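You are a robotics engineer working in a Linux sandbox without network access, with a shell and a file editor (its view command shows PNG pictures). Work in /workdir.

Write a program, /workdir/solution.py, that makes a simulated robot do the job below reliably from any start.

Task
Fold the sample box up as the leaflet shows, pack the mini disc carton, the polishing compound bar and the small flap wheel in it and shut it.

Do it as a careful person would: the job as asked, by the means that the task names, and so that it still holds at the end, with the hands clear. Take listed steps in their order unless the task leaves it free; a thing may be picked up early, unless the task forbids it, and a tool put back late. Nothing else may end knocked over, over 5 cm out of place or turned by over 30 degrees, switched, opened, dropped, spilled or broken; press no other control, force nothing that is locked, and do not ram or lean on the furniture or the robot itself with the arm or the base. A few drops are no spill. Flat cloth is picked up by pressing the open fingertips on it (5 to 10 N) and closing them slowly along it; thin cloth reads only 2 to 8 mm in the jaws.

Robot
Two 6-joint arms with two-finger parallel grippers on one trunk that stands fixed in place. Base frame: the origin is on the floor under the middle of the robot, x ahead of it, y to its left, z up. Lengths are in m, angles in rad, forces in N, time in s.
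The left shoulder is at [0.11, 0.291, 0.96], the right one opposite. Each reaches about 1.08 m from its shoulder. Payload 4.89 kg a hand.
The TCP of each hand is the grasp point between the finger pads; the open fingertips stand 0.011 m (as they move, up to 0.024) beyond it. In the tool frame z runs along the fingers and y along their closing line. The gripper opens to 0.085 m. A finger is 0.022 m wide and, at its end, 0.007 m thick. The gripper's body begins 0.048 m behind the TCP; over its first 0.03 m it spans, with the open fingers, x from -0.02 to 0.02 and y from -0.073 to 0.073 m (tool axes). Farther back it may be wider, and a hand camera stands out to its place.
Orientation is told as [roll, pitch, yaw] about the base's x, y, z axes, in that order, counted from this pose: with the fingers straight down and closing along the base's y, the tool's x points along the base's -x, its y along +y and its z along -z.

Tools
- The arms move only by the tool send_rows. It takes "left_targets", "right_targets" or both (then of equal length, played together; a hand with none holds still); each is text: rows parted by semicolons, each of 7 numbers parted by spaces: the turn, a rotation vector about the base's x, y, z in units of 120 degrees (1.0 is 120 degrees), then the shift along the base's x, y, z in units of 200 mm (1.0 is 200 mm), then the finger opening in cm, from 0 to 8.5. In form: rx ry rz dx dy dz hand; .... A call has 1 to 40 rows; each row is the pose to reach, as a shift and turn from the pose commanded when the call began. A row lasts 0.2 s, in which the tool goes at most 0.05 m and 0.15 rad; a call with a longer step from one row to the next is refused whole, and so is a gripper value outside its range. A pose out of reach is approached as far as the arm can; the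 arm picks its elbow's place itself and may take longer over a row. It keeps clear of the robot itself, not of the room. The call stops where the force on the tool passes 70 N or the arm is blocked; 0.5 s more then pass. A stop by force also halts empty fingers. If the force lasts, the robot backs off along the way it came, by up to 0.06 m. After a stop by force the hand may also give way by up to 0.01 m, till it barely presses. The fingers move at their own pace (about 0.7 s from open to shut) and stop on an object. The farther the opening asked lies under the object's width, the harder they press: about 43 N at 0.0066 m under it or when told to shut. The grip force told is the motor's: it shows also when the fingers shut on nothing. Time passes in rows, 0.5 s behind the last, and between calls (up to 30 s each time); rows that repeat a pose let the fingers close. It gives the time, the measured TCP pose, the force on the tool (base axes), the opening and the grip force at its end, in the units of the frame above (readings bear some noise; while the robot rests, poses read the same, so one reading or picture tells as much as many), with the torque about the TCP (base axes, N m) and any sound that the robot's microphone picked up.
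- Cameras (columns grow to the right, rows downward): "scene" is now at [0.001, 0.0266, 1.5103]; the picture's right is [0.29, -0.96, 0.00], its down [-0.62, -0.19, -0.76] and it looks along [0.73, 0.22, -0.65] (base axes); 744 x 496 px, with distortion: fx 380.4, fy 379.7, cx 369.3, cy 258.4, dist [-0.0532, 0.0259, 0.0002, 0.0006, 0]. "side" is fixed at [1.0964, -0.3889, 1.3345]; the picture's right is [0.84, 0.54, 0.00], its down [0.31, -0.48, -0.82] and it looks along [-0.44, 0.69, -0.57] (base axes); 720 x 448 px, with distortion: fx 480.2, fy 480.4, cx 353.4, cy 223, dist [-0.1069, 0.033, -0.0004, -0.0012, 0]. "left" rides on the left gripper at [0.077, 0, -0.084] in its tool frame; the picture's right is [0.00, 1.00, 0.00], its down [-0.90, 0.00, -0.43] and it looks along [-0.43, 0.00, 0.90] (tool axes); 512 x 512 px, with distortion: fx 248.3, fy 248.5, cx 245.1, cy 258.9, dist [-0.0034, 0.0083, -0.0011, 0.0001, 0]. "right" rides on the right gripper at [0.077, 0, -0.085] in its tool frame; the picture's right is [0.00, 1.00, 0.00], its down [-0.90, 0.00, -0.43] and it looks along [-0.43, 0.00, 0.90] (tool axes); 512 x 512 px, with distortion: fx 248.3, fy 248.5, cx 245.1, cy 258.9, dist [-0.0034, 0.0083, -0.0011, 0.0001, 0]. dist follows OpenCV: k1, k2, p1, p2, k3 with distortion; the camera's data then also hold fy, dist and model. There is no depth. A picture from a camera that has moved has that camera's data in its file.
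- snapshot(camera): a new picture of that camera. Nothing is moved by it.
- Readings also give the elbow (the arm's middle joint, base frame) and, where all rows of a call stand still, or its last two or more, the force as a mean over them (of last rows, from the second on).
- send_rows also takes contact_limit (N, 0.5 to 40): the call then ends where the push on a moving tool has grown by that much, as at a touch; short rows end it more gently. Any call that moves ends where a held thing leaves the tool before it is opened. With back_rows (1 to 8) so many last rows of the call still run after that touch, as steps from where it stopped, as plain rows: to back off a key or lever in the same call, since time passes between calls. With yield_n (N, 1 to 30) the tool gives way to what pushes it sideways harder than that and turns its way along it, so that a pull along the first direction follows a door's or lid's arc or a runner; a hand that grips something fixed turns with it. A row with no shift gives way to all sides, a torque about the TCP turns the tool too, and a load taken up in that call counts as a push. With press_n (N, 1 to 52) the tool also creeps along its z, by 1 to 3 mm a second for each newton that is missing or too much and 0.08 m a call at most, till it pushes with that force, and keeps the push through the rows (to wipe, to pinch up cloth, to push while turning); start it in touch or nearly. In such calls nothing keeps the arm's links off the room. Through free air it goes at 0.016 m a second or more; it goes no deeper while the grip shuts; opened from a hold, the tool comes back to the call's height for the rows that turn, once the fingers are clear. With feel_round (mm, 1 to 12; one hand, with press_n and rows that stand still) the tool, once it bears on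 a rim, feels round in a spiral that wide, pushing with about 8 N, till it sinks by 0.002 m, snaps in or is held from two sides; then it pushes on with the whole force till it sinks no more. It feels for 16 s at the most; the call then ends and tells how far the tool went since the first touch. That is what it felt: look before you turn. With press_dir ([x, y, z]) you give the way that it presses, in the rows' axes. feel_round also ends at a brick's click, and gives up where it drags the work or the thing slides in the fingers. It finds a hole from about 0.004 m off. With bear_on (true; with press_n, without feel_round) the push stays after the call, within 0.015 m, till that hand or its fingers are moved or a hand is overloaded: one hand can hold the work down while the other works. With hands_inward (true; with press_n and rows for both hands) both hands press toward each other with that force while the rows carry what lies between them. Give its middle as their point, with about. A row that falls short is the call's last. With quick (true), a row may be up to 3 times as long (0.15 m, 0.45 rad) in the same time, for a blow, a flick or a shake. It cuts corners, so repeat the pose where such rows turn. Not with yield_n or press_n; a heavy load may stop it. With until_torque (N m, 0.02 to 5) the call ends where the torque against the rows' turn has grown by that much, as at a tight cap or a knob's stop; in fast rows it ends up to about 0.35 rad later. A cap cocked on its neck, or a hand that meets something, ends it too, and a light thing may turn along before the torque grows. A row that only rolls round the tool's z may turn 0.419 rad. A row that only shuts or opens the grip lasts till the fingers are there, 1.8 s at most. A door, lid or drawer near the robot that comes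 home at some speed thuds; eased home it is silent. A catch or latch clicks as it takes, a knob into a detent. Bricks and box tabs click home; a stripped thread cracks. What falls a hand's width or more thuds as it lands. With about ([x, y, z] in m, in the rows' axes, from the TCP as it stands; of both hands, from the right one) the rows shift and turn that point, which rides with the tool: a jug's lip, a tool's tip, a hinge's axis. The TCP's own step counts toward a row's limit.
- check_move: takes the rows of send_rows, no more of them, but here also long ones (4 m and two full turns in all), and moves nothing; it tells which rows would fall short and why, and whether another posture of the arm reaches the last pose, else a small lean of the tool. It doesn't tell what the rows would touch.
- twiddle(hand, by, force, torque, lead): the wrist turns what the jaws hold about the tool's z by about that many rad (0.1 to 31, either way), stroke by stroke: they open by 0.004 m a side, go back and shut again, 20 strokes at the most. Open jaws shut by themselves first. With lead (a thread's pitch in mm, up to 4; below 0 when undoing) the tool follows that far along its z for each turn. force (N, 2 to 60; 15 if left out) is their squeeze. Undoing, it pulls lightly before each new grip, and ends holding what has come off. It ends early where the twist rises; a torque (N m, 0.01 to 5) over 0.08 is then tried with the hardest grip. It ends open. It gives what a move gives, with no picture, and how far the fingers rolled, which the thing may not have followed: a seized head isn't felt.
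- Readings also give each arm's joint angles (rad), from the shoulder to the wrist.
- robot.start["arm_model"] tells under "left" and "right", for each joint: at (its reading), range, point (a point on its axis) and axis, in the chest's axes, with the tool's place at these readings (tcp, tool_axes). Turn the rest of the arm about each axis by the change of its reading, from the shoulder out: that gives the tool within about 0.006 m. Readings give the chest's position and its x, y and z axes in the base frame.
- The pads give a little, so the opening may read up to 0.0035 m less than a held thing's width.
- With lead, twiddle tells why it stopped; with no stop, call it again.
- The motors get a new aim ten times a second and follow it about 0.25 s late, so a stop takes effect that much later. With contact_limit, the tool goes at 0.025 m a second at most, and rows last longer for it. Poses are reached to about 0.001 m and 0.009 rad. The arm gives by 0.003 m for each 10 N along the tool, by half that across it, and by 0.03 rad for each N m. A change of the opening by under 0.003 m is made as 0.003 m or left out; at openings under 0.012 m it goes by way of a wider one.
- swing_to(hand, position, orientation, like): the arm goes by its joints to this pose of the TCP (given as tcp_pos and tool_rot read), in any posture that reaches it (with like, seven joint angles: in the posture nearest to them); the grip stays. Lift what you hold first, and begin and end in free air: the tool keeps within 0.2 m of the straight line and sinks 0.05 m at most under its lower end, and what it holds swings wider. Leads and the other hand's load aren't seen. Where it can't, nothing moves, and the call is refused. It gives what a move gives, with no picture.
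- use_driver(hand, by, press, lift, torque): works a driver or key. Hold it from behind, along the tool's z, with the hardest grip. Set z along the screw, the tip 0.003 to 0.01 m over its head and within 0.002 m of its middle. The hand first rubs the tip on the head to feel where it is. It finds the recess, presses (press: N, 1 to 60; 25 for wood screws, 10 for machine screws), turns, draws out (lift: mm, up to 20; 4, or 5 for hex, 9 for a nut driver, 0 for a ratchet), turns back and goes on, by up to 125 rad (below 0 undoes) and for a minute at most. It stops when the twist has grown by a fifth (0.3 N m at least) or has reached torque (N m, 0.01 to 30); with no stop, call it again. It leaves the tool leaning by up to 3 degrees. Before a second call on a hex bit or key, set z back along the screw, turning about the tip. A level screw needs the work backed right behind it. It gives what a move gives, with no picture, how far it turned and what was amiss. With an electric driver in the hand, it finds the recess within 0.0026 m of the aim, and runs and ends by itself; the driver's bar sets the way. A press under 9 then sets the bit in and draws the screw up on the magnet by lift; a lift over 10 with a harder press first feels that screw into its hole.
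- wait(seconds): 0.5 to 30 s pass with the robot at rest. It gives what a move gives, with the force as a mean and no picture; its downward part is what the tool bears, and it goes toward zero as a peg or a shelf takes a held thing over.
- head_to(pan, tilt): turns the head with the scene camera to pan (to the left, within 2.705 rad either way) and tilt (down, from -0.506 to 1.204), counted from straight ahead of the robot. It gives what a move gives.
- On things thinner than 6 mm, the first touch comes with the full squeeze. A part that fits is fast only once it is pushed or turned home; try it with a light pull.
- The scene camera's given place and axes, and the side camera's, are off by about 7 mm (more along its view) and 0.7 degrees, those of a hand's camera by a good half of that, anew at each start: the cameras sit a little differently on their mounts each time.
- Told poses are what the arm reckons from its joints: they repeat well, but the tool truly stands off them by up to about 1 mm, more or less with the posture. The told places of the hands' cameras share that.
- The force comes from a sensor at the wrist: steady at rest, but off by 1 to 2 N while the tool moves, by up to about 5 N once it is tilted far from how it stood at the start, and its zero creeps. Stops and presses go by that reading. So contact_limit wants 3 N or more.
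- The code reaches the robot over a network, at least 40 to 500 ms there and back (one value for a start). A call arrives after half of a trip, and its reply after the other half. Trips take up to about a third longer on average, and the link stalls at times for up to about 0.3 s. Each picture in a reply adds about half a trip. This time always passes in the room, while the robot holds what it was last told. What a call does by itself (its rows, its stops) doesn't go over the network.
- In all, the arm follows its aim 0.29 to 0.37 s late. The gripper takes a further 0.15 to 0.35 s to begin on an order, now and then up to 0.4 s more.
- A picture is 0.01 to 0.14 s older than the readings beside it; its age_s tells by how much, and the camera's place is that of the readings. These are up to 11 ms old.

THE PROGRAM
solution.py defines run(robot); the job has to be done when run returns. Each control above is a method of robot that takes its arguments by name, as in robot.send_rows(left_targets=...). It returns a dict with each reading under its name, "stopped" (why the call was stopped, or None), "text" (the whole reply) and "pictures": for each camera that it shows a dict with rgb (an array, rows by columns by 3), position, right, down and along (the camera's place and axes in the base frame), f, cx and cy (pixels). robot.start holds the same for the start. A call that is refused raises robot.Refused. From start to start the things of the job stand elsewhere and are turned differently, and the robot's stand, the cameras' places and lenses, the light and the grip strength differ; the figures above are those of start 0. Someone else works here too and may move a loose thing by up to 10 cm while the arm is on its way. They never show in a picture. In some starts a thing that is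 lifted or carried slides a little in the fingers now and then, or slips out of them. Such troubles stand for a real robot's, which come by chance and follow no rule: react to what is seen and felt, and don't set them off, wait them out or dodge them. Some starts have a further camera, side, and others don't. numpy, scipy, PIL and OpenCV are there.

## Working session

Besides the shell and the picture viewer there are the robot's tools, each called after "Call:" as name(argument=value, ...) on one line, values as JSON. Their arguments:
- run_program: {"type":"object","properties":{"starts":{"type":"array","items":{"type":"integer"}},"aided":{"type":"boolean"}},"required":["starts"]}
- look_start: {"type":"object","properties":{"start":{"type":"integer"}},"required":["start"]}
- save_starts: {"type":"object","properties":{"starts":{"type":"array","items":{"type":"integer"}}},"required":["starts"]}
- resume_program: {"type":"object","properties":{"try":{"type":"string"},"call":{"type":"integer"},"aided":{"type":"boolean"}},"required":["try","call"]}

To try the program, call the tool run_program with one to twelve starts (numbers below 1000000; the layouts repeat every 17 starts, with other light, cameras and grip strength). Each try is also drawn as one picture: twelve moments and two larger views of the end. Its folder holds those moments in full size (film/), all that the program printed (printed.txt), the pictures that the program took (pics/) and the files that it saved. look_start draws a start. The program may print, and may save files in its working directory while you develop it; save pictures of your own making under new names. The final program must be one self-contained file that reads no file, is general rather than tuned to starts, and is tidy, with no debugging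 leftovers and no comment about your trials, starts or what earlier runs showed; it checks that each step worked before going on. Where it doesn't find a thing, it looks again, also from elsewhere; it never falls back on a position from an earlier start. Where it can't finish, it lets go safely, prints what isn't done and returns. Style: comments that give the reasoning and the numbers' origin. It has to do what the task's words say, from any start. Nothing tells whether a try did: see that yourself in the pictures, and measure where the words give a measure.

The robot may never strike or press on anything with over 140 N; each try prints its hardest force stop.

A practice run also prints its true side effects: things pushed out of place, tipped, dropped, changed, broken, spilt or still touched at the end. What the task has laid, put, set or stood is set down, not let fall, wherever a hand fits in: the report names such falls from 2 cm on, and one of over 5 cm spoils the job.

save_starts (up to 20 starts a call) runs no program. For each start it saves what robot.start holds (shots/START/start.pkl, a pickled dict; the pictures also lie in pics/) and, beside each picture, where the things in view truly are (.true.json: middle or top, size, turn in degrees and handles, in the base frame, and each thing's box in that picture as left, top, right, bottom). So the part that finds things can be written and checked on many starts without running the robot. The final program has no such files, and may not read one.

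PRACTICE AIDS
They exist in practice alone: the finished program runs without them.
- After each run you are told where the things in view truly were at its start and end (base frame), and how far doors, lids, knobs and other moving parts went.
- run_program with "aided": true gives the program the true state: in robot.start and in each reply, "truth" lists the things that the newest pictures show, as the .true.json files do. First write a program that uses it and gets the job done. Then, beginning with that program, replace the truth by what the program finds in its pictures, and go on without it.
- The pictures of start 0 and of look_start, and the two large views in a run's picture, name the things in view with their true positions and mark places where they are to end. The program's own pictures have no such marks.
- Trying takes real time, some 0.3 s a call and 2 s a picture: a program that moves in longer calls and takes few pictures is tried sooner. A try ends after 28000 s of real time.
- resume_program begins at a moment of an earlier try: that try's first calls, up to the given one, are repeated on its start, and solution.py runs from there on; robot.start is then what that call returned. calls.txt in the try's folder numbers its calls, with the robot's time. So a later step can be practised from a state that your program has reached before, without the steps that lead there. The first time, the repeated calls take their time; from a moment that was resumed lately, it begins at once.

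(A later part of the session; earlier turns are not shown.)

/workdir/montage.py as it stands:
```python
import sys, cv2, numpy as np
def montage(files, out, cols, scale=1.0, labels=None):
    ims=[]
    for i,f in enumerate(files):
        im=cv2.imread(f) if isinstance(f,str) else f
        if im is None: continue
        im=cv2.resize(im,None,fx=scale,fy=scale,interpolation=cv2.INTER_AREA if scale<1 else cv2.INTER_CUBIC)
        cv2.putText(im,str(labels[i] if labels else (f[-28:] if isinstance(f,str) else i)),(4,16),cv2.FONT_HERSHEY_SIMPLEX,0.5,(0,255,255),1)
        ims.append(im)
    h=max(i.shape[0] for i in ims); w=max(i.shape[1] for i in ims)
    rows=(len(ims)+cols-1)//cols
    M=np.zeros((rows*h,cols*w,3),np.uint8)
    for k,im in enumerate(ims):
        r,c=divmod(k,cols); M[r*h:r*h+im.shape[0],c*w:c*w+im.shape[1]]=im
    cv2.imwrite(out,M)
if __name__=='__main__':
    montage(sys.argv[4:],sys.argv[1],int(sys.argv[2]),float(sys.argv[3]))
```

View /workdir/v/a.png

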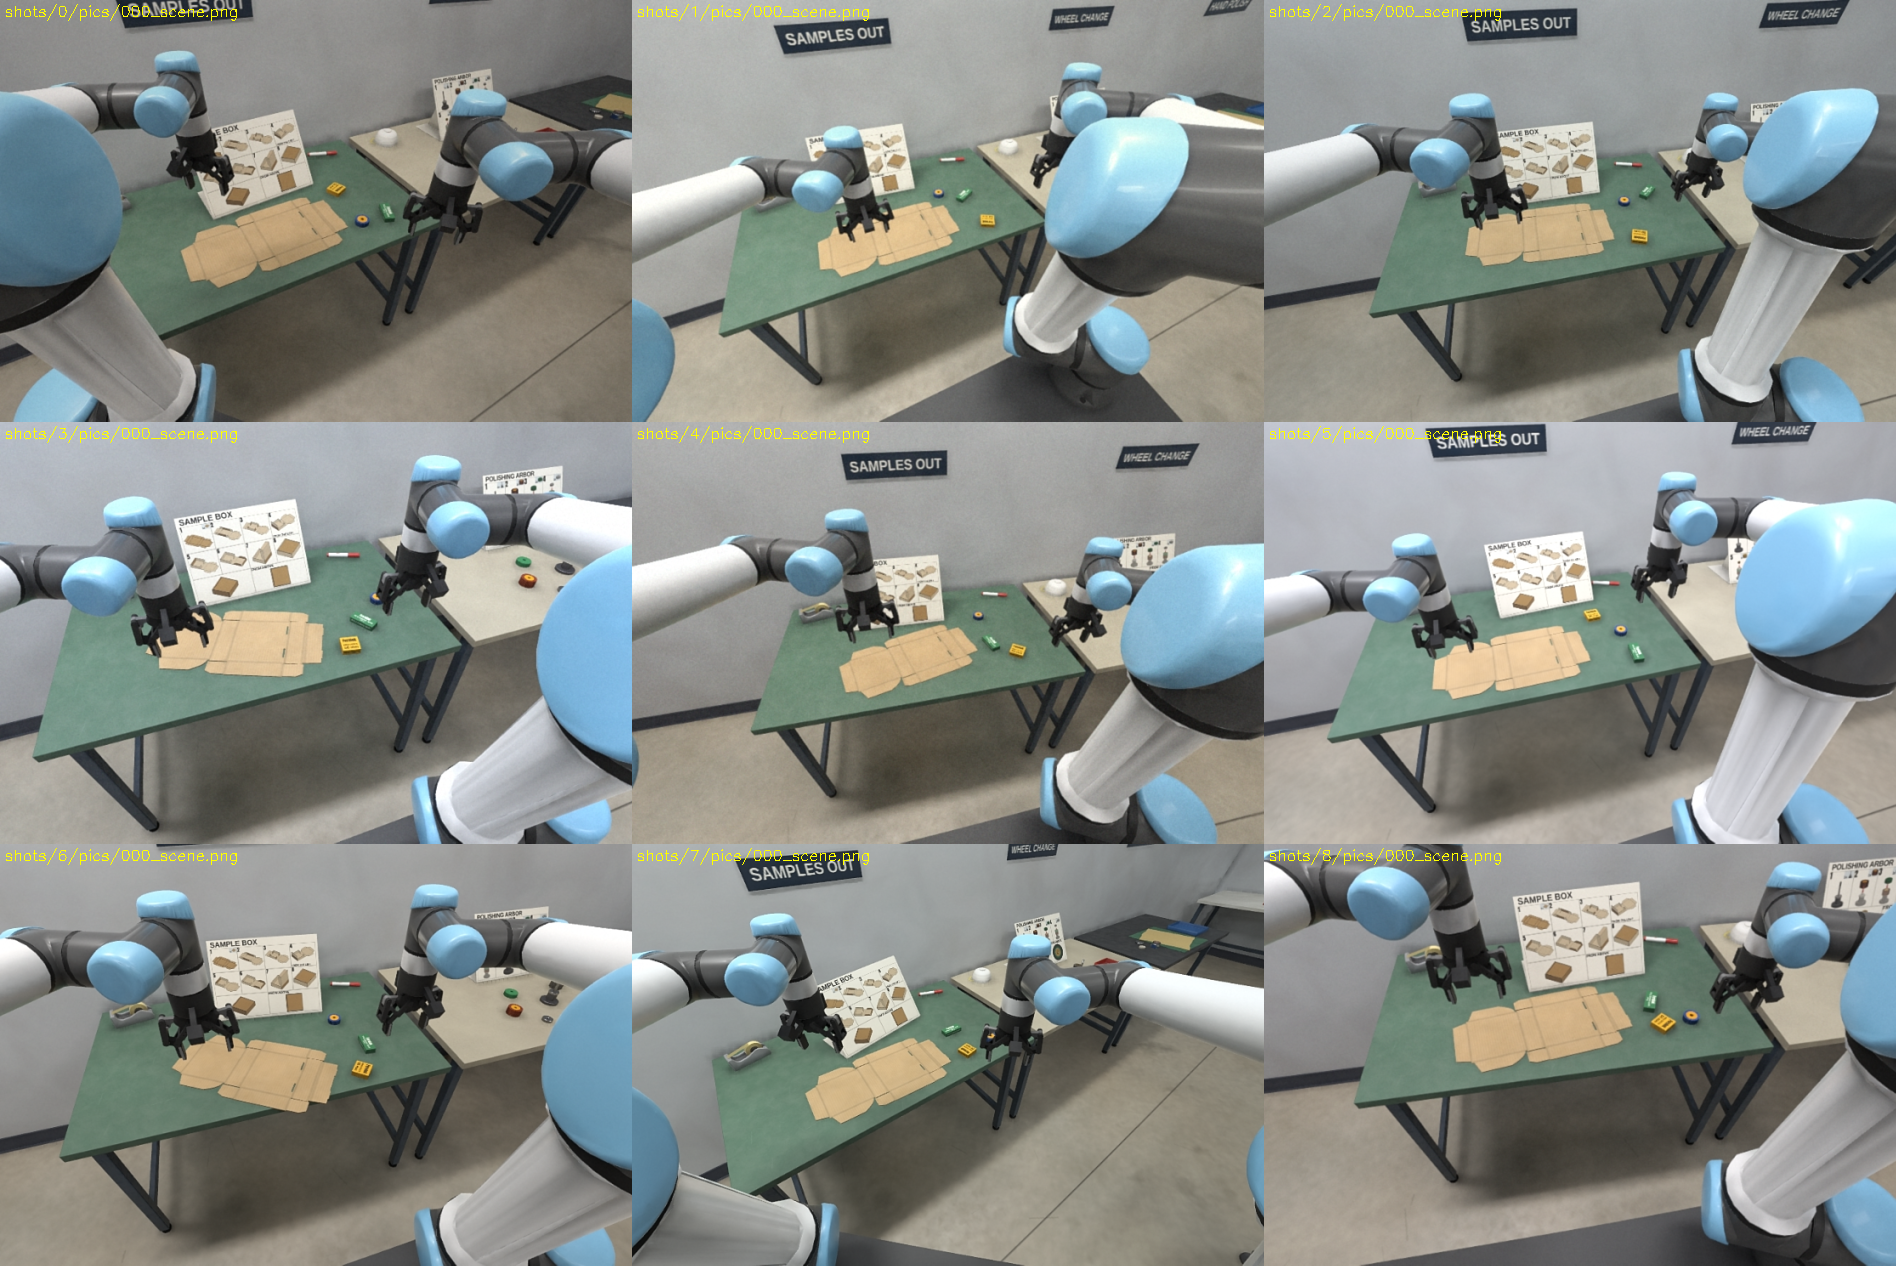

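View /workdir/v/b.png

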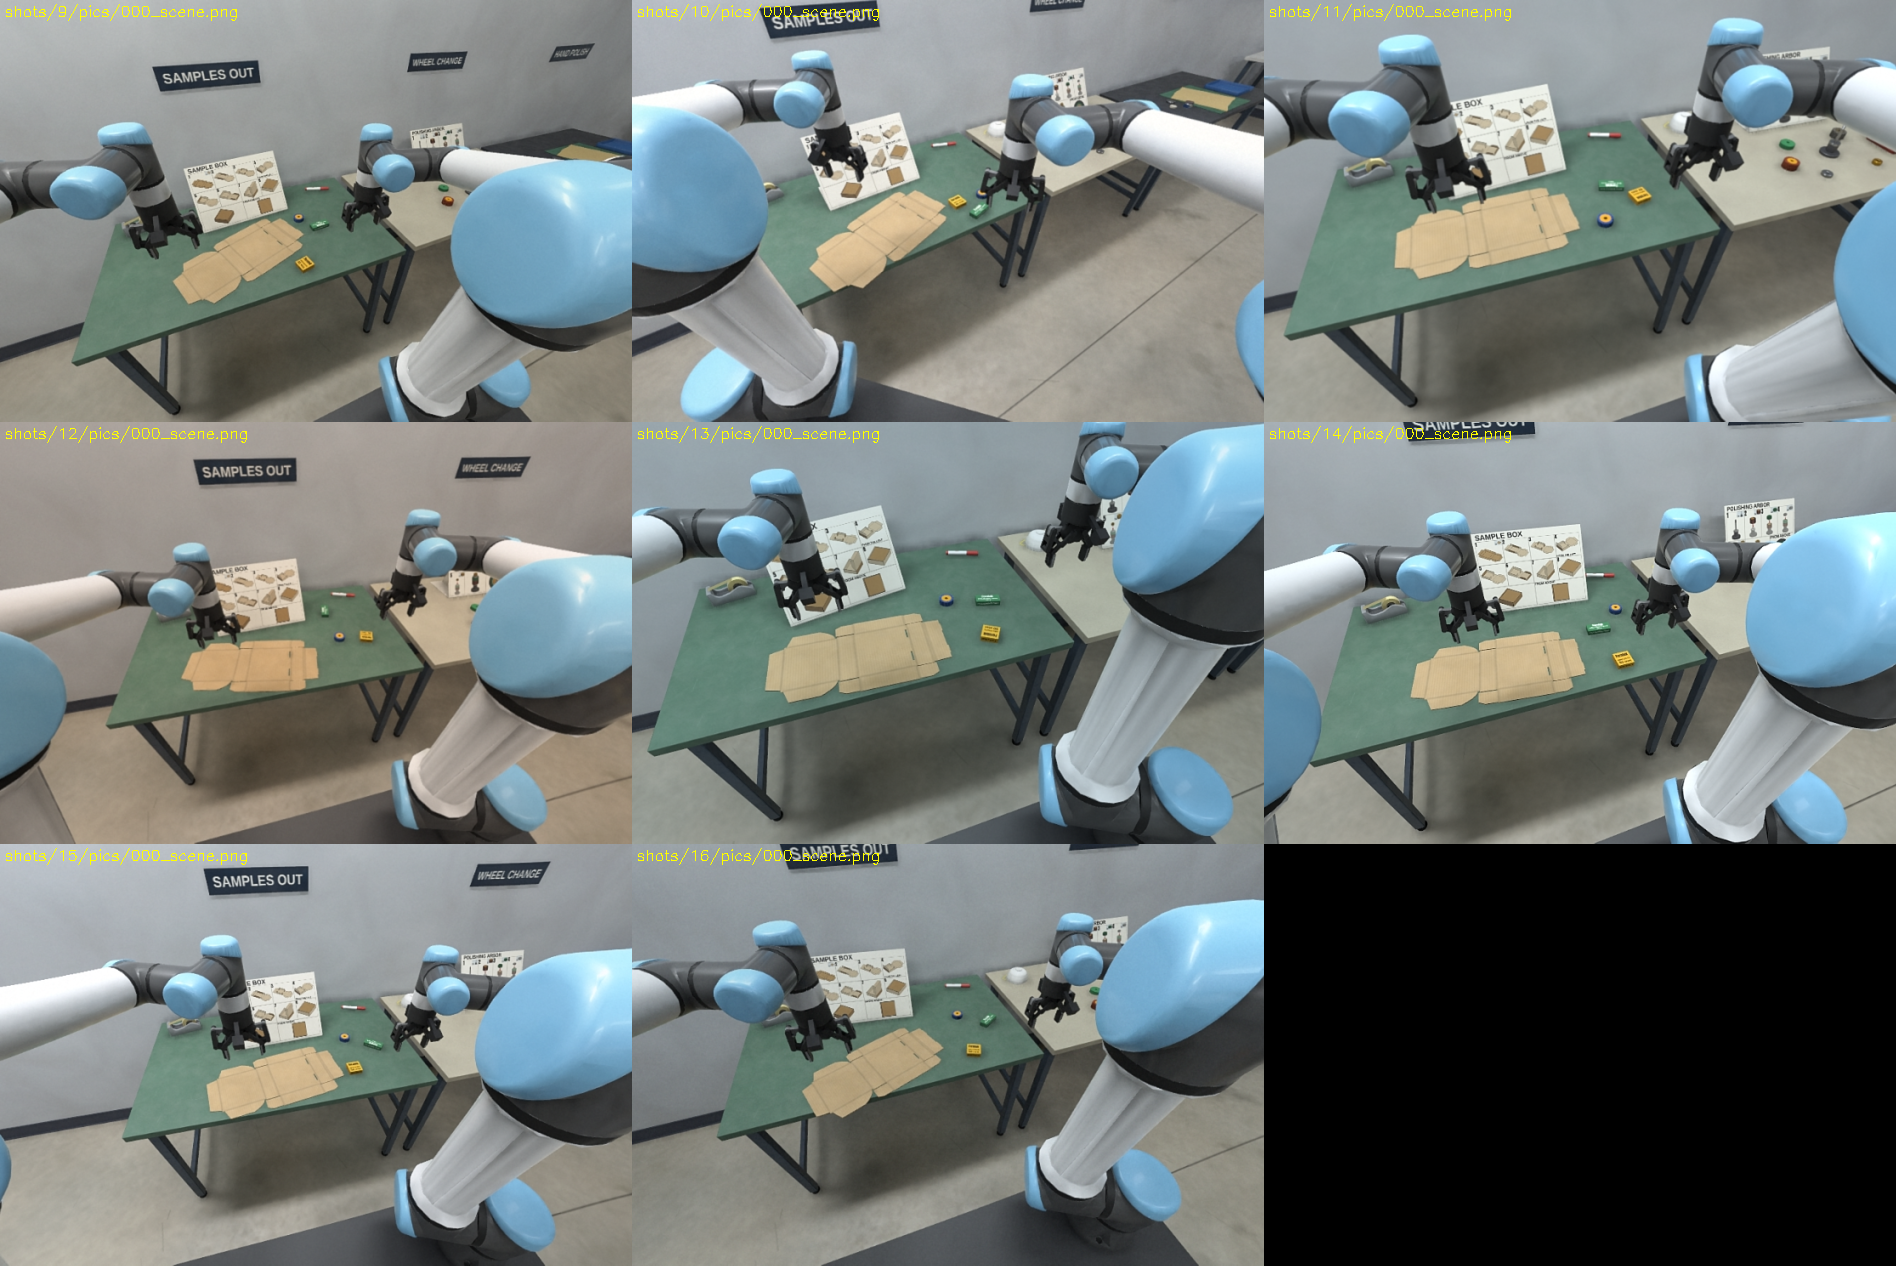

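```bash
cd /workdir; python3 - <<'EOF'
import json,glob,pickle,numpy as np
from collections import defaultdict
acc=defaultdict(list)
for s in range(17):
    T={}
    for f in glob.glob(f'shots/{s}/pics/*.true.json'):
        for t in json.load(open(f))['things']: T[t['name']]=t
    d=pickle.load(open(f'shots/{s}/start.pkl','rb'))
    b=T['sample box']
    c=np.array(b['centre']); 
    ys=[np.arctan2(*( (np.array(T[a]['pivot'])-np.array(T[bb]['pivot']))[[1,0]])) for a,bb in [('sample box lid flap','sample box back wall')] if a in T and bb in T]
    y=np.radians(b['yaw']) if not ys else ys[0]-np.pi/2
    R=np.array([[np.cos(y),-np.sin(y),0],[np.sin(y),np.cos(y),0],[0,0,1]])
    print(s,list(d['pictures']),b['centre'],b['size'],b['yaw'],round(np.degrees(y),1), d['left_tcp_pos'], d['right_tcp_pos'],d['head pan, tilt'])
    print('     ',[(n[:5],np.round(R.T@(np.array(t['centre'])-c),3)[:2].tolist(),round(t['yaw']-b['yaw'])) for n,t in T.items() if not n.startswith('sample box')])
    for n,t in T.items():
        if 'pivot' in t:
            acc[n].append(np.r_[R.T@(np.array(t['centre'])-c),R.T@(np.array(t['pivot'])-c),R.T@np.array(t['axis']), R.T@(np.array(t.get('handles',[c])[0])-c)])
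np.set_printoptions(suppress=True,linewidth=200)
for n,a in acc.items(): print(n.ljust(30),len(a),np.round(np.mean(a,0)*1000,1))
EOF
```

```text
0 ['scene', 'right', 'left', 'side'] [0.756, 0.353, 0.741] [0.183, 0.173, 0.003] 46.0 45.8 [0.5376, 0.4616, 1.0468] [0.5558, -0.0731, 1.0278] [0.297, 0.707]
      [('mini ', [0.114, -0.267], 114), ('polis', [-0.094, -0.355], -203), ('small', [-0.09, -0.25], -109)]
1 ['scene', 'right', 'left', 'side'] [0.759, -0.199, 0.741] [0.183, 0.173, 0.003] -1.0 -0.8 [0.5577, -0.0508, 0.977] [0.459, -0.5696, 1.0693] [-0.414, 0.747]
      [('mini ', [-0.089, -0.318], 63), ('polis', [0.106, -0.307], -59), ('small', [0.166, -0.203], -6)]
2 ['scene', 'right', 'left', 'side'] [0.799, -0.124, 0.741] [0.183, 0.173, 0.003] -3.0 -3.0 [0.5578, 0.0556, 1.0388] [0.6125, -0.5106, 0.9796] [-0.229, 0.733]
      [('mini ', [-0.097, -0.285], 70), ('polis', [0.16, -0.409], -46), ('small', [0.115, -0.29], 58)]
3 ['scene', 'right', 'left', 'side'] [0.792, -0.108, 0.741] [0.183, 0.173, 0.003] -21.0 -21.0 [0.555, 0.0791, 1.0023] [0.4969, -0.4028, 1.0301] [-0.337, 0.775]
      [('mini ', [-0.018, -0.279], -80), ('polis', [0.097, -0.327], -125), ('small', [0.22, -0.381], 140)]
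4 ['scene', 'right', 'left', 'side'] [0.817, -0.115, 0.741] [0.183, 0.173, 0.003] 14.0 13.8 [0.558, 0.0533, 1.0693] [0.5101, -0.5055, 0.9885] [-0.215, 0.717]
      [('mini ', [-0.17, -0.332], -142), ('polis', [-0.077, -0.263], -180), ('small', [0.114, -0.317], -173)]
5 ['scene', 'right', 'left', 'side'] [0.817, -0.074, 0.741] [0.183, 0.173, 0.003] 2.0 1.6 [0.6395, 0.1388, 0.9733] [0.626, -0.4132, 1.0574] [-0.255, 0.707]
      [('mini ', [0.16, -0.282], -88), ('polis', [-0.102, -0.361], 172), ('small', [0.032, -0.357], -13)]
6 ['scene', 'right', 'left', 'side'] [0.77, -0.118, 0.741] [0.183, 0.173, 0.003] -32.0 -32.0 [0.5591, 0.0443, 1.0586] [0.5274, -0.4012, 1.0421] [-0.286, 0.749]
      [('mini ', [0.078, -0.277], 172), ('polis', [0.215, -0.271], 209), ('small', [0.329, -0.127], 130)]
7 ['scene', 'right', 'left', 'side'] [0.761, 0.32, 0.741] [0.183, 0.173, 0.003] 43.0 42.7 [0.4894, 0.4035, 1.0667] [0.557, -0.0607, 1.0281] [0.162, 0.756]
      [('mini ', [-0.074, -0.282], 13), ('polis', [0.08, -0.31], -89), ('small', [-0.058, -0.423], 82)]
8 ['scene', 'right', 'left', 'side'] [0.786, -0.099, 0.741] [0.183, 0.173, 0.003] 8.0 7.5 [0.5522, 0.0963, 1.0655] [0.5309, -0.4694, 0.9723] [-0.154, 0.887]
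      [('mini ', [-0.111, -0.284], 117), ('polis', [-0.003, -0.29], 148), ('small', [-0.11, -0.381], -98)]
9 ['scene', 'right', 'left', 'side'] [0.844, -0.119, 0.741] [0.183, 0.173, 0.003] 22.0 22.2 [0.5498, 0.1085, 1.0763] [0.5131, -0.4096, 1.0187] [-0.398, 0.649]
      [('mini ', [-0.226, -0.066], -189), ('polis', [-0.095, -0.284], 72), ('small', [0.014, -0.253], -130)]
10 ['scene', 'right', 'left', 'side'] [0.725, 0.404, 0.741] [0.183, 0.173, 0.003] 65.0 65.7 [0.5558, 0.4505, 1.0692] [0.5603, 0.0042, 1.0503] [0.244, 0.764]
      [('mini ', [-0.116, -0.236], -105), ('polis', [-0.217, -0.249], -92), ('small', [-0.166, -0.346], -133)]
11 ['scene', 'right', 'left', 'side'] [0.785, -0.042, 0.741] [0.183, 0.173, 0.003] 1.0 0.8 [0.5571, 0.0598, 1.0541] [0.4805, -0.4197, 1.0563] [-0.305, 0.764]
      [('mini ', [-0.012, -0.426], 99), ('polis', [0.068, -0.356], 71), ('small', [-0.083, -0.277], 66)]
12 ['scene', 'right', 'left', 'side'] [0.736, -0.026, 0.741] [0.183, 0.173, 0.003] -11.0 -10.8 [0.6221, 0.1225, 0.9898] [0.5582, -0.4309, 1.055] [-0.237, 0.733]
      [('mini ', [0.146, -0.431], 81), ('polis', [0.356, -0.255], -1), ('small', [0.148, -0.307], -24)]
13 ['scene', 'right', 'left', 'side'] [0.73, -0.069, 0.741] [0.183, 0.173, 0.003] -3.0 -2.9 [0.6437, 0.0641, 1.0028] [0.5809, -0.5308, 1.0588] [-0.319, 0.789]
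      [('mini ', [-0.03, -0.337], 61), ('polis', [0.135, -0.388], -102), ('small', [0.173, -0.247], -156)]
14 ['scene', 'right', 'left', 'side'] [0.743, -0.094, 0.741] [0.183, 0.173, 0.003] -6.0 -6.4 [0.6463, 0.0172, 0.9824] [0.5361, -0.4301, 0.9789] [-0.33, 0.747]
      [('mini ', [-0.059, -0.328], -85), ('polis', [0.115, -0.29], -90), ('small', [0.217, -0.388], 160)]
15 ['scene', 'right', 'left', 'side'] [0.742, -0.119, 0.741] [0.183, 0.173, 0.003] 9.0 8.8 [0.5595, 0.0331, 1.0425] [0.5345, -0.4703, 0.9973] [-0.243, 0.754]
      [('mini ', [-0.069, -0.249], -99), ('polis', [0.038, -0.411], 40), ('small', [0.133, -0.307], -99)]
16 ['scene', 'right', 'left', 'side'] [0.792, -0.056, 0.741] [0.183, 0.173, 0.003] 21.0 21.4 [0.5517, 0.1018, 1.0451] [0.5365, -0.5161, 0.9997] [-0.323, 0.801]
      [('mini ', [-0.18, -0.274], -134), ('polis', [-0.077, -0.465], -77), ('small', [0.045, -0.384], 5)]
sample box left lid wing       17 [-106.8  222.6    0.   -87.   219.2    0.    -0.5 1000.     0.  -121.9  234.4    0. ]
sample box lid                 16 [   0.1  219.2    0.     0.1  137.7    0.  1000.2   -0.1    0.     0.     0.     0. ]
sample box lid flap            15 [   0.   321.8    0.    -0.   300.5    0.  1000.4    0.1    0.     0.   335.5    0. ]
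sample box left back ear       17 [-116.9  111.7    0.  -117.7   83.1    0.  1000.     0.5    0.  -106.8  133.7    0. ]
sample box back wall           17 [   0.   112.1    0.    -0.1   86.5    0.  1000.     0.5    0.     0.     0.     0. ]
sample box right lid wing      10 [  107.    222.5     0.     87.1   219.1     0.     -0.7 -1000.2     0.    122.2   234.2     0. ]
sample box right back ear      10 [ 117.   111.6    0.   117.7   83.     0.  1000.2   -0.7    0.   112.9  133.5    0. ]
sample box left side           17 [-117.3   -0.     0.   -91.5   -0.2    0.    -0.5 1000.     0.     0.     0.     0. ]
sample box right side          5 [  116.8     0.1     0.     91.6    -0.2     0.     -1.6 -1000.4     0.      0.      0.      0. ]
sample box left front ear      17 [ -117.   -112.5     0.   -117.8   -83.2     0.  -1000.     -0.5     0.   -106.9  -135.3     0. ]
sample box front wall          10 [  -0.3 -112.3    0.    -0.1  -86.5    0.  -999.2    0.1    0.     0.     0.     0. ]
sample box wall top            7 [   0.1 -141.4    0.     0.1 -137.7    0.  -999.3    0.1    0.     0.     0.     0. ]
sample box inner wall          6 [   0.1 -169.8    0.    -0.1 -144.3    0.  -999.2   -0.9    0.     0.2 -186.8    0. ]
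sample box right front ear     1 [ 117.6 -112.8    0.   118.   -83.1    0.  -996.4   -9.4    0.   113.9 -135.2    0. ]
```

```bash
cd /workdir; python3 - <<'EOF'
import cv2
im=cv2.imread('shots/3/pics/000_scene.png')[80:230,195:375]
cv2.imwrite('v/a.png',cv2.resize(im,None,fx=6,fy=6,interpolation=cv2.INTER_CUBIC))
EOF
```

```text
(no output)
```

View /workdir/v/a.png

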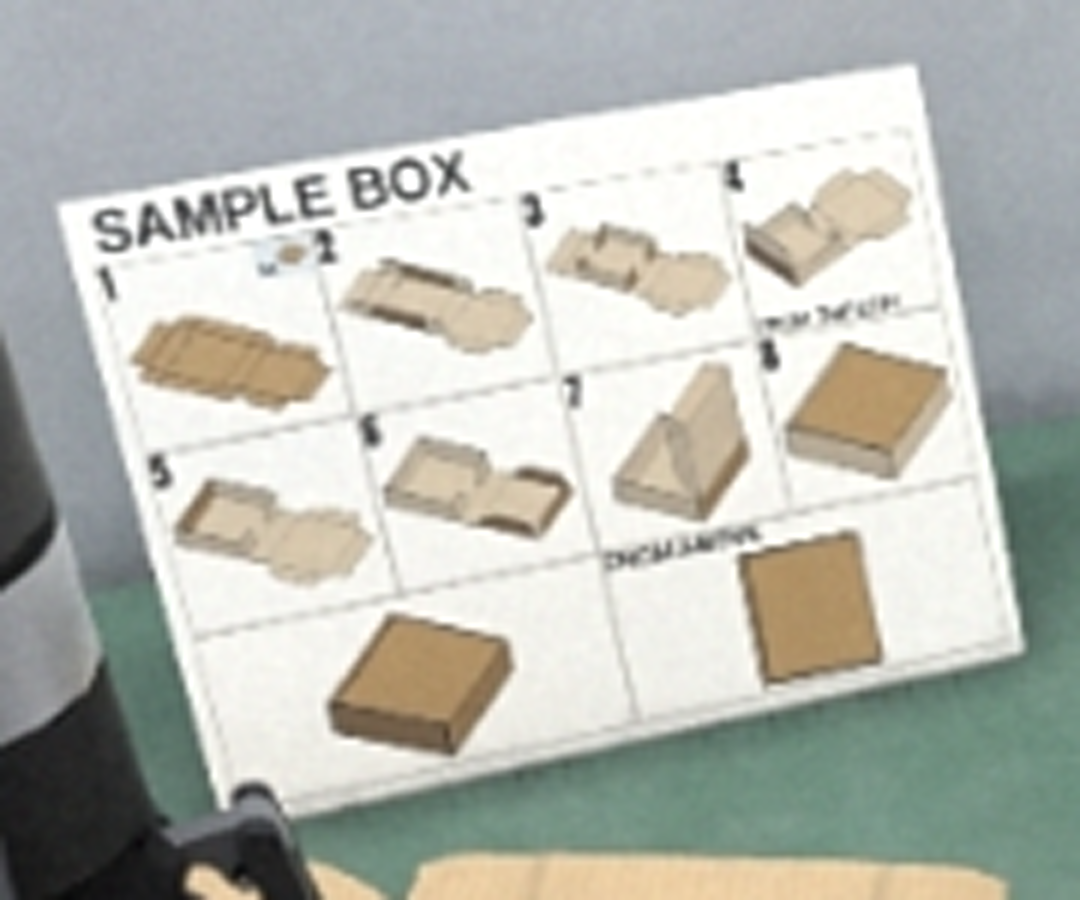

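```bash
cd /workdir; cat > cam.py <<'EOF'
import numpy as np, cv2
def Kd(p):
    K=np.array([[p['f'],0,p['cx']],[0,p.get('fy',p['f']),p['cy']],[0,0,1.]])
    return K,np.array(p.get('dist',[0]*5),float)
def axes(p): return np.array([p['right'],p['down'],p['along']],float)
def project(p,X):
    K,d=Kd(p); X=np.asarray(X,float).reshape(-1,3)
    C=(X-np.asarray(p['position']))@axes(p).T
    return cv2.projectPoints(C,np.zeros(3),np.zeros(3),K,d)[0].reshape(-1,2)
def rays(p,uv):
    K,d=Kd(p); uv=np.asarray(uv,float).reshape(-1,1,2)
    n=cv2.undistortPoints(uv,K,d).reshape(-1,2)
    return np.c_[n,np.ones(len(n))]@axes(p)
def onplane(p,uv,z):
    r=rays(p,uv); o=np.asarray(p['position'])
    return o+r*((z-o[2])/r[:,2])[:,None]
EOF
python3 - <<'EOF'
import pickle,numpy as np
from cam import *
d=pickle.load(open('shots/3/start.pkl','rb'))
p=d['pictures']['scene']
b=onplane(p,[[232.5,218],[366,188.7]],0.74); print(b,np.linalg.norm(b[0]-b[1]))
for z in (0.9,0.93,0.95,0.97,1.0):
    t=onplane(p,[[204.5,113.8],[347.5,90.8]],z); print(z,t.round(3).tolist(),np.linalg.norm(t[0]-t[1]))
print(onplane(p,[[40,385],[540,252],[433,140]],0.74))
EOF
```

```text
[[ 1.02658002  0.03770289  0.74      ]
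 [ 1.03599436 -0.38174999  0.74      ]] 0.41955851385650833
0.9 [[1.405, 0.056, 0.9], [1.42, -0.444, 0.9]] 0.5001839446766946
0.93 [[1.335, 0.052, 0.93], [1.349, -0.423, 0.93]] 0.47534448375912985
0.95 [[1.288, 0.049, 0.95], [1.302, -0.41, 0.95]] 0.45878484314742013
0.97 [[1.242, 0.046, 0.97], [1.255, -0.396, 0.97]] 0.4422252025357103
1.0 [[1.172, 0.042, 1.0], [1.184, -0.375, 1.0]] 0.4173857416181456
[[ 0.60536726  0.47329847  0.74      ]
 [ 0.60357982 -0.72948507  0.74      ]
 [ 1.25316914 -0.72195113  0.74      ]]
```

```bash
cd /workdir; cat > lib.py <<'EOF'
import numpy as np, cv2, pickle, json
from scipy.spatial.transform import Rotation as Rot, Slerp
R0=np.diag([-1.,1.,-1.])
def rpy2R(r): return Rot.from_euler('xyz',r).as_matrix()@R0
def R2rpy(R): return Rot.from_matrix(R@R0).as_euler('xyz')
def rx(a): return Rot.from_rotvec([a,0,0]).as_matrix()
def ry(a): return Rot.from_rotvec([0,a,0]).as_matrix()
def rz(a): return Rot.from_rotvec([0,0,a]).as_matrix()
D=np.radians
def ang(A,B): return np.linalg.norm(Rot.from_matrix(A@B.T).as_rotvec())
class Bot:
    def __init__(s,robot):
        s.r=robot; s.last=robot.start; s.p={}; s.R={}; s.g={}
        for h in('left','right'):
            s.sync(h); s.g[h]=min(0.085,s.last[h+'_grip_width'])
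    def sync(s,h):
        s.p[h]=np.array(s.last[h+'_tcp_pos']); s.R[h]=rpy2R(s.last[h+'_tool_rot'])
    def rows(s,h,poses):
        out=[]
        for p,R,g in poses:
            rv=Rot.from_matrix(R@s.R[h].T).as_rotvec()/D(120); d=(p-s.p[h])/0.2
            out.append(' '.join('%.5f'%v for v in (*rv,*d))+' %.3f'%(g*100))
        return '; '.join(out)
    def line(s,a,b,step=0.04,astep=0.13,n=None):
        p0,Ra,g0=a; p1,Rb,g1=b
        if n is None: n=int(max(1,np.ceil(np.linalg.norm(p1-p0)/step),np.ceil(ang(Ra,Rb)/astep)))
        rv=Rot.from_matrix(Rb@Ra.T).as_rotvec()
        return [(p0+(p1-p0)*k/n,Rot.from_rotvec(rv*k/n).as_matrix()@Ra,g1) for k in range(1,n+1)]
    def cur(s,h): return (s.p[h],s.R[h],s.g[h])
    def play(s,paths,**kw):
        n=max(len(v) for v in paths.values())
        paths={h:v+[v[-1]]*(n-len(v)) for h,v in paths.items()}
        for i in range(0,n,40):
            a={h+'_targets':s.rows(h,v[i:i+40]) for h,v in paths.items()}
            s.last=s.r.send_rows(**a,**kw)
            for h,v in paths.items():
                s.p[h],s.R[h],s.g[h]=v[min(i+39,n-1)]
            if s.last['stopped']:
                print('STOPPED',s.last['stopped'])
                for h in paths: s.sync(h)
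                break
        return s.last
    def path(s,h,wps,step=0.04,astep=0.13):
        a=s.cur(h); out=[]
        for w in wps:
            b=(np.array(w[0],float) if w[0] is not None else a[0], w[1] if len(w)>1 and w[1] is not None else a[1], w[2] if len(w)>2 and w[2] is not None else a[2])
            out+=s.line(a,b,step,astep); a=b
        return out
    def go(s,h,*wps,step=0.04,astep=0.13,**kw):
        return s.play({h:s.path(h,wps,step,astep)},**kw)
    def snap(s,cam):
        r=s.r.snapshot(camera=cam); s.lastsnap=r
        return r['pictures'][cam]
    def show(s,h,tag=''):
        l=s.last
        print(tag,h,'t',l['t'],'p',l[h+'_tcp_pos'],'err',np.round((np.array(l[h+'_tcp_pos'])-s.p[h])*1000,1),'aerr',round(ang(rpy2R(l[h+'_tool_rot']),s.R[h]),3),'F',l[h+'_contact_force'],'w',l[h+'_grip_width'],'gf',l[h+'_gripper_force'],l['stopped'])
EOF
cat > solution.py <<'EOF'
import sys; sys.path.insert(0,'/workdir')
from lib import *
def run(robot):
    print([a for a in dir(robot) if not a.startswith('_')])
    print(json.dumps(robot.start.get('truth'))[:1500])
    b=Bot(robot)
    # leaflet: camera looks along (cos30, 0, -sin30)
    # tool z pitched so the camera axis is 30 deg below level; camera on the upper side is yaw 180
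    R=ry(-D(35))@R0
    for h,y in (('left',-0.07),('left',-0.27)):
        if y<-0.2:
            b.go('right',((0.5,-0.6,1.05),))
        r=b.go(h,((0.88,y,1.0),R,0.085))
        print(r['text']); print(list(r['pictures']), list(r))
        b.snap(h)
    R=ry(-D(20))@R0
    for y in (-0.27,-0.17,-0.07):
        b.go('left',((1.02,y,0.93),R,0.085)); b.show('left'); b.snap('left')
    b.go('left',((0.8,-0.1,1.0),R0))
    b.go('left',((0.86,-0.1,0.95),ry(D(25))@R0)); b.snap('left')
    b.go('left',((0.86,-0.25,0.85),ry(D(25))@R0)); b.snap('left')
    b.go('left',((0.9,0.1,0.85),ry(D(25))@R0)); b.snap('left')
    b.go('left',((0.9,0.1,0.85),ry(D(25))@R0,0)); b.snap('left'); b.snap('side')
EOF
```

```text
(no output)
```

Call:
run_program(starts=[3], aided=true)

```text
start 3: the program ran to its end; ended at 23 s after 21 calls; force stops 0; side effects: none; picture: runs/002_start3/film.png
truly, at the start (base frame, m): sample box middle [0.792, -0.108, 0.741], turned -21.0 degrees; mini disc carton middle [0.675, -0.362, 0.75], turned -101.0 degrees; sample box inside top [0.792, -0.106, 0.743], turned -21.0 degrees; polishing compound bar middle [0.765, -0.448, 0.75], turned -146.0 degrees; small flap wheel middle [0.861, -0.543, 0.75], turned 119.0 degrees; sample box left back ear middle [0.723, 0.039, 0.741], turned to 0.0 degrees (shut 90.0, open 0.0); sample box left side middle [0.682, -0.065, 0.741], turned to 0.0 degrees (shut 90.0, open 0.0); sample box left lid wing middle [0.773, 0.139, 0.741], turned to 0.0 degrees (shut 90.0, open 0.0); sample box left front ear middle [0.642, -0.17, 0.741], turned to -0.0 degrees (shut 90.0, open 0.0); sample box back wall middle [0.832, -0.003, 0.741], turned to -0.0 degrees (shut 90.0, open 0.0); sample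 box inner wall middle [0.73, -0.266, 0.741], turned to -0.0 degrees (shut 90.0, open 0.0); sample box lid middle [0.871, 0.097, 0.741], turned to 0.0 degrees (shut 90.0, open 0.0); sample box wall top middle [0.74, -0.239, 0.741], turned to -0.0 degrees (shut 90.0, open 0.0); sample box front wall middle [0.751, -0.212, 0.741], turned to -0.0 degrees (shut 90.0, open 0.0)
truly, at the end (base frame, m): sample box middle [0.792, -0.108, 0.741], turned -21.0 degrees; mini disc carton middle [0.675, -0.362, 0.75], turned -101.0 degrees; sample box inside top [0.792, -0.106, 0.743], turned -21.0 degrees; polishing compound bar middle [0.765, -0.448, 0.75], turned -146.0 degrees; small flap wheel middle [0.861, -0.543, 0.75], turned 119.0 degrees; sample box left lid wing middle [0.773, 0.139, 0.741], turned to 0.0 degrees (shut 90.0, open 0.0); sample box lid flap middle [0.909, 0.192, 0.741], turned to 0.0 degrees (shut 90.0, open 0.0); sample box lid middle [0.871, 0.097, 0.741], turned to 0.0 degrees (shut 90.0, open 0.0); sample box left back ear middle [0.723, 0.039, 0.741], turned to 0.0 degrees (shut 90.0, open 0.0); sample box back wall middle [0.832, -0.003, 0.741], turned to -0.0 degrees (shut 90.0, open 0.0); sample box right lid wing middle [0.972, 0.061, 0.741], turned to 0.0 degrees (shut 90.0, open 0.0); sample box left side middle [0.682, -0.065, 0.741], turned to 0.0 degrees (shut 90.0, open 0.0); sample box right back ear middle [0.941, -0.046, 0.741], turned to 0.0 degrees (shut 90.0, open 0.0); sample box right side middle [0.901, -0.15, 0.741], turned to 0.0 degrees (shut 90.0, open 0.0); sample box left front ear middle [0.642, -0.17, 0.741], turned to -0.0 degrees (shut 90.0, open 0.0)
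truly, parts that move: sample box left back ear turns from 90 (shut) to 0 (open) degrees: 0 at the start, 0 to 0 on the way, 0 at the end; sample box left side turns from 90 (shut) to 0 (open) degrees: 0 at the start, 0 to 0 on the way, 0 at the end; sample box left lid wing turns from 90 (shut) to 0 (open) degrees: 0 at the start, 0 to 0 on the way, 0 at the end; sample box left front ear turns from 90 (shut) to 0 (open) degrees: -0 at the start, -0 to -0 on the way, -0 at the end; sample box back wall turns from 90 (shut) to 0 (open) degrees: -0 at the start, -0 to -0 on the way, -0 at the end; sample box inner wall turns from 90 (shut) to 0 (open) degrees: -0 at the start, -0 to -0 on the way, -0 at the end; sample box lid turns from 90 (shut) to 0 (open) degrees: 0 at the start, 0 to 0 on the way, 0 at the end; sample box wall top turns from 90 (shut) to 0 (open) degrees: -0 at the start, -0 to -0 on the way, -0 at the end
eft joints allow a turn about the tool's z of: [3.316, -2.618]
chest position: [0.0003, -0.0002, 0.96]
chest axes: [[1.0, -0.0001, 0.0], [0.0001, 1.0, 0.0], [0.0, 0.0, 1.0]]
head pan, tilt: [-0.337, 0.775]
[] ['stopped', 'text', 't', 'left_tcp_pos', 'left_tool_rot', 'left_contact_force', 'left_torque', 'left_grip_width', 'left_gripper_force', 'left_joint angles', 'left_elbow', 'right_tcp_pos', 'right_tool_rot', 'right_contact_force', 'right_torque', 'right_grip_width', 'right_gripper_force', 'right_joint angles', 'right_elbow', "left joints allow a turn about the tool's z of", 'chest position', 'chest axes', 'head pan, tilt', 'truth', 'pictures']
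t: 6.3
left_tcp_pos: [0.8779, -0.1586, 0.9991]
left_tool_rot: [-0.003, -0.613, -0.002]
left_contact_force: [-2.1, -1.6, 0.8]
left_torque: [0.22, -0.19, 0.12]
left_grip_width: 0.0851
left_gripper_force: 0.0
left_joint angles: [0.555, 1.316, 0.0, 0.052, 1.909, 1.876, 0.468]
left_elbow: [0.4059, 0.197, 1.067]
left hand out of reach, approached as far as the arm can: row 3 (row 3: joint 3 at its end (1 is at the shoulder); short by 0.031 m and 0.0 rad)
right_tcp_pos: [0.4992, -0.6004, 1.0501]
right_tool_rot: [-0.002, -0.002, 0.0]
right_contact_force: [0.4, 0.3, 0.5]
right_torque: [-0.05, 0.05, 0.01]
right_grip_width: 0.0851
right_gripper_force: 0.2
right_joint angles: [-0.675, -0.061, 0.0, 1.869, 1.812, 1.573, -0.675]
right_elbow: [0.0441, -0.399, 1.384]
left joints allow a turn about the tool's z of: [3.491, -2.443]
chest position: [0.0002, -0.0, 0.96]
chest axes: [[1.0, -0.0001, 0.0001], [0.0001, 1.0, -0.0001], [-0.0001, 0.0001, 1.0]]
head pan, tilt: [-0.337, 0.775]
[] ['stopped', 'text', 't', 'left_tcp_pos', 'left_tool_rot', 'left_contact_force', 'left_torque', 'left_grip_width', 'left_gripper_force', 'left_joint angles', 'left_elbow', 'left hand out of reach, approached as far as the arm can', 'right_tcp_pos', 'right_tool_rot', 'right_contact_force', 'right_torque', 'right_grip_width', 'right_gripper_force', 'right_joint angles', 'right_elbow', "left joints allow a turn about the tool's z of", 'chest position', 'chest axes', 'head pan, tilt', 'truth', 'pictures']
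 left t 7.5 p [0.8794, -0.1579, 0.9979] err [-140.6  112.1   67.9] aerr 0.265 F [-1.7, -1.7, 0.4] w 0.0851 gf 0.1 None
 left t 9.3 p [0.8788, -0.0582, 0.9981] err [-141.2  111.8   68.1] aerr 0.265 F [-1.2, -1.7, 0.3] w 0.0851 gf 0.0 None
 left t 10.9 p [0.8786, 0.0421, 0.9982] err [-141.4  112.1   68.2] aerr 0.265 F [-1.5, -1.9, 0.4] w 0.0851 gf 0.0 None
```

```bash
cd /workdir; ls runs/002_start3 runs/002_start3/*/; cat runs/002_start3/calls.txt | cut -c1-200; head -c 2500 runs/002_start3/printed.txt; python3 montage.py v/a.png 3 1.2 runs/002_start3/pics/*left.png
```

```text
runs/002_start3:
calls.txt
film
film.png
pics
printed.txt
solution.py

runs/002_start3/film/:
00_0s.png
01_0s.png
02_6s.png
03_6s.png
04_6s.png
05_13s.png
06_13s.png
07_20s.png
08_20s.png
09_20s.png
10_23s.png
11_23s.png

runs/002_start3/pics/:
000_left.json
000_left.png
000_right.json
000_right.png
000_scene.json
000_scene.png
000_side.json
000_side.png
002_left.json
002_left.png
006_left.json
006_left.png
008_left.json
008_left.png
010_left.json
010_left.png
012_left.json
012_left.png
016_left.json
016_left.png
018_left.json
018_left.png
021_left.json
021_left.png
023_left.json
023_left.png
024_side.json
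024_side.png
1 2.6 s send_rows
2 2.8 s snapshot
3 4.8 s send_rows
4 6.3 s send_rows
5 6.5 s snapshot
6 7.5 s send_rows
7 7.7 s snapshot
8 9.3 s send_rows
9 9.4 s snapshot
10 10.9 s send_rows
11 11.1 s snapshot
12 13.2 s send_rows
13 14.8 s send_rows
14 15.0 s snapshot
15 17.1 s send_rows
16 17.2 s snapshot
17 19.9 s send_rows
18 20.0 s snapshot
19 22.3 s send_rows
20 22.5 s snapshot
21 22.7 s snapshot
['Refused', 'start']
[{"name": "sample box", "centre": [0.792, -0.108, 0.741], "size": [0.183, 0.173, 0.003], "yaw": -21.0, "tilt": 0, "foot_top_z": [0.74, 0.743]}, {"name": "mini disc carton", "centre": [0.675, -0.362, 0.75], "size": [0.055, 0.055, 0.02], "yaw": -101.0, "tilt": 0, "foot_top_z": [0.74, 0.76]}, {"name": "sample box inside", "top": [0.792, -0.106, 0.743], "size": [0.156, 0.136], "yaw": -21.0}, {"name": "polishing compound bar", "centre": [0.765, -0.448, 0.75], "size": [0.085, 0.036, 0.02], "yaw": -146.0, "tilt": 0, "foot_top_z": [0.74, 0.76]}, {"name": "small flap wheel", "centre": [0.861, -0.543, 0.75], "size": [0.05, 0.05, 0.02], "yaw": 119.0, "tilt": 0, "foot_top_z": [0.74, 0.76]}, {"name": "sample box left back ear", "centre": [0.723, 0.039, 0.741], "handles": [[0.741, 0.056, 0.741]], "moves": "turns", "axis": [0.93, -0.36, 0.0], "pivot": [0.712, 0.013, 0.741], "now": 0.0, "shut_open": [90.0, 0.0]}, {"name": "sample box left side", "centre": [0.682, -0.065, 0.741], "moves": "turns", "axis": [0.36, 0.93, 0.0], "pivot": [0.706, -0.074, 0.741], "now": 0.0, "shut_open": [90.0, 0.0]}, {"name": "sample box left lid wing", "centre": [0.773, 0.139, 0.741], "handles": [[0.763, 0.155, 0.741]], "moves": "turns", "axis": [0.36, 0.93, 0.0], "pivot": [0.79, 0.128, 0.741], "now": 0.0, "shut_open": [90.0, 0.0]}, {"name": "sample box left front ear", "centre": [0.642, -0.17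, 0.741], "handles": [[0.643, -0.195, 0.741]], "moves": "turns", "axis": [-0.93, 0.36, 0.0], "pivot": [0.652, -0.142, 0.741
t: 2.6
left_tcp_pos: [0.8793, -0.07, 1.0003]
left_tool_rot: [0.0, -0.607, -0.002]
left_contact_force: [-2.0, -1.6, 0.6]
left_torque: [0.2, -0.19, 0.13]
left_grip_width: 0.0851
left_gripper_force: 0.0
left_joint angles: [0.463, 0.986, 0.0, 0.709, 2.25, 1.827, 0.387]
left_elbow: [0.3741, 0.256, 1.1951]
right_tcp_pos: [0.4969, -0.4028, 1.0301]
right_tool_rot: [-0.002, -0.002, 0.0]
right_contact_force: [0.1, -0.1, 0.1]
right_torque: [0.02, 0.02, 0.0]
right_grip_width: 0.0851
right_gripper_force: 0.0
right_joint angles: [-0.271, -0.143, 0.0, 1.995, 1.854, 1.573, -0.271]
right_elbow: [0.003, -0.3972, 1.381]
left joints allow a turn about the tool's z of: [3.316, -2.618]
chest position: [0.0003, -0.0002, 0.96]
chest axes: [[1.0, -0.0001, 0.0], [0.0001, 1.0, 0.0], [0.0, 0.0, 1.0]]
head pan, tilt: [-0.337, 0.775]
[] ['stopped', 'text', 't', 'left_tcp_pos', 'left_tool_rot', 'left_contact_force', 'left_torque', 'left_grip_width', 'left_gripper_force', 'left_joint angles', 'l
```

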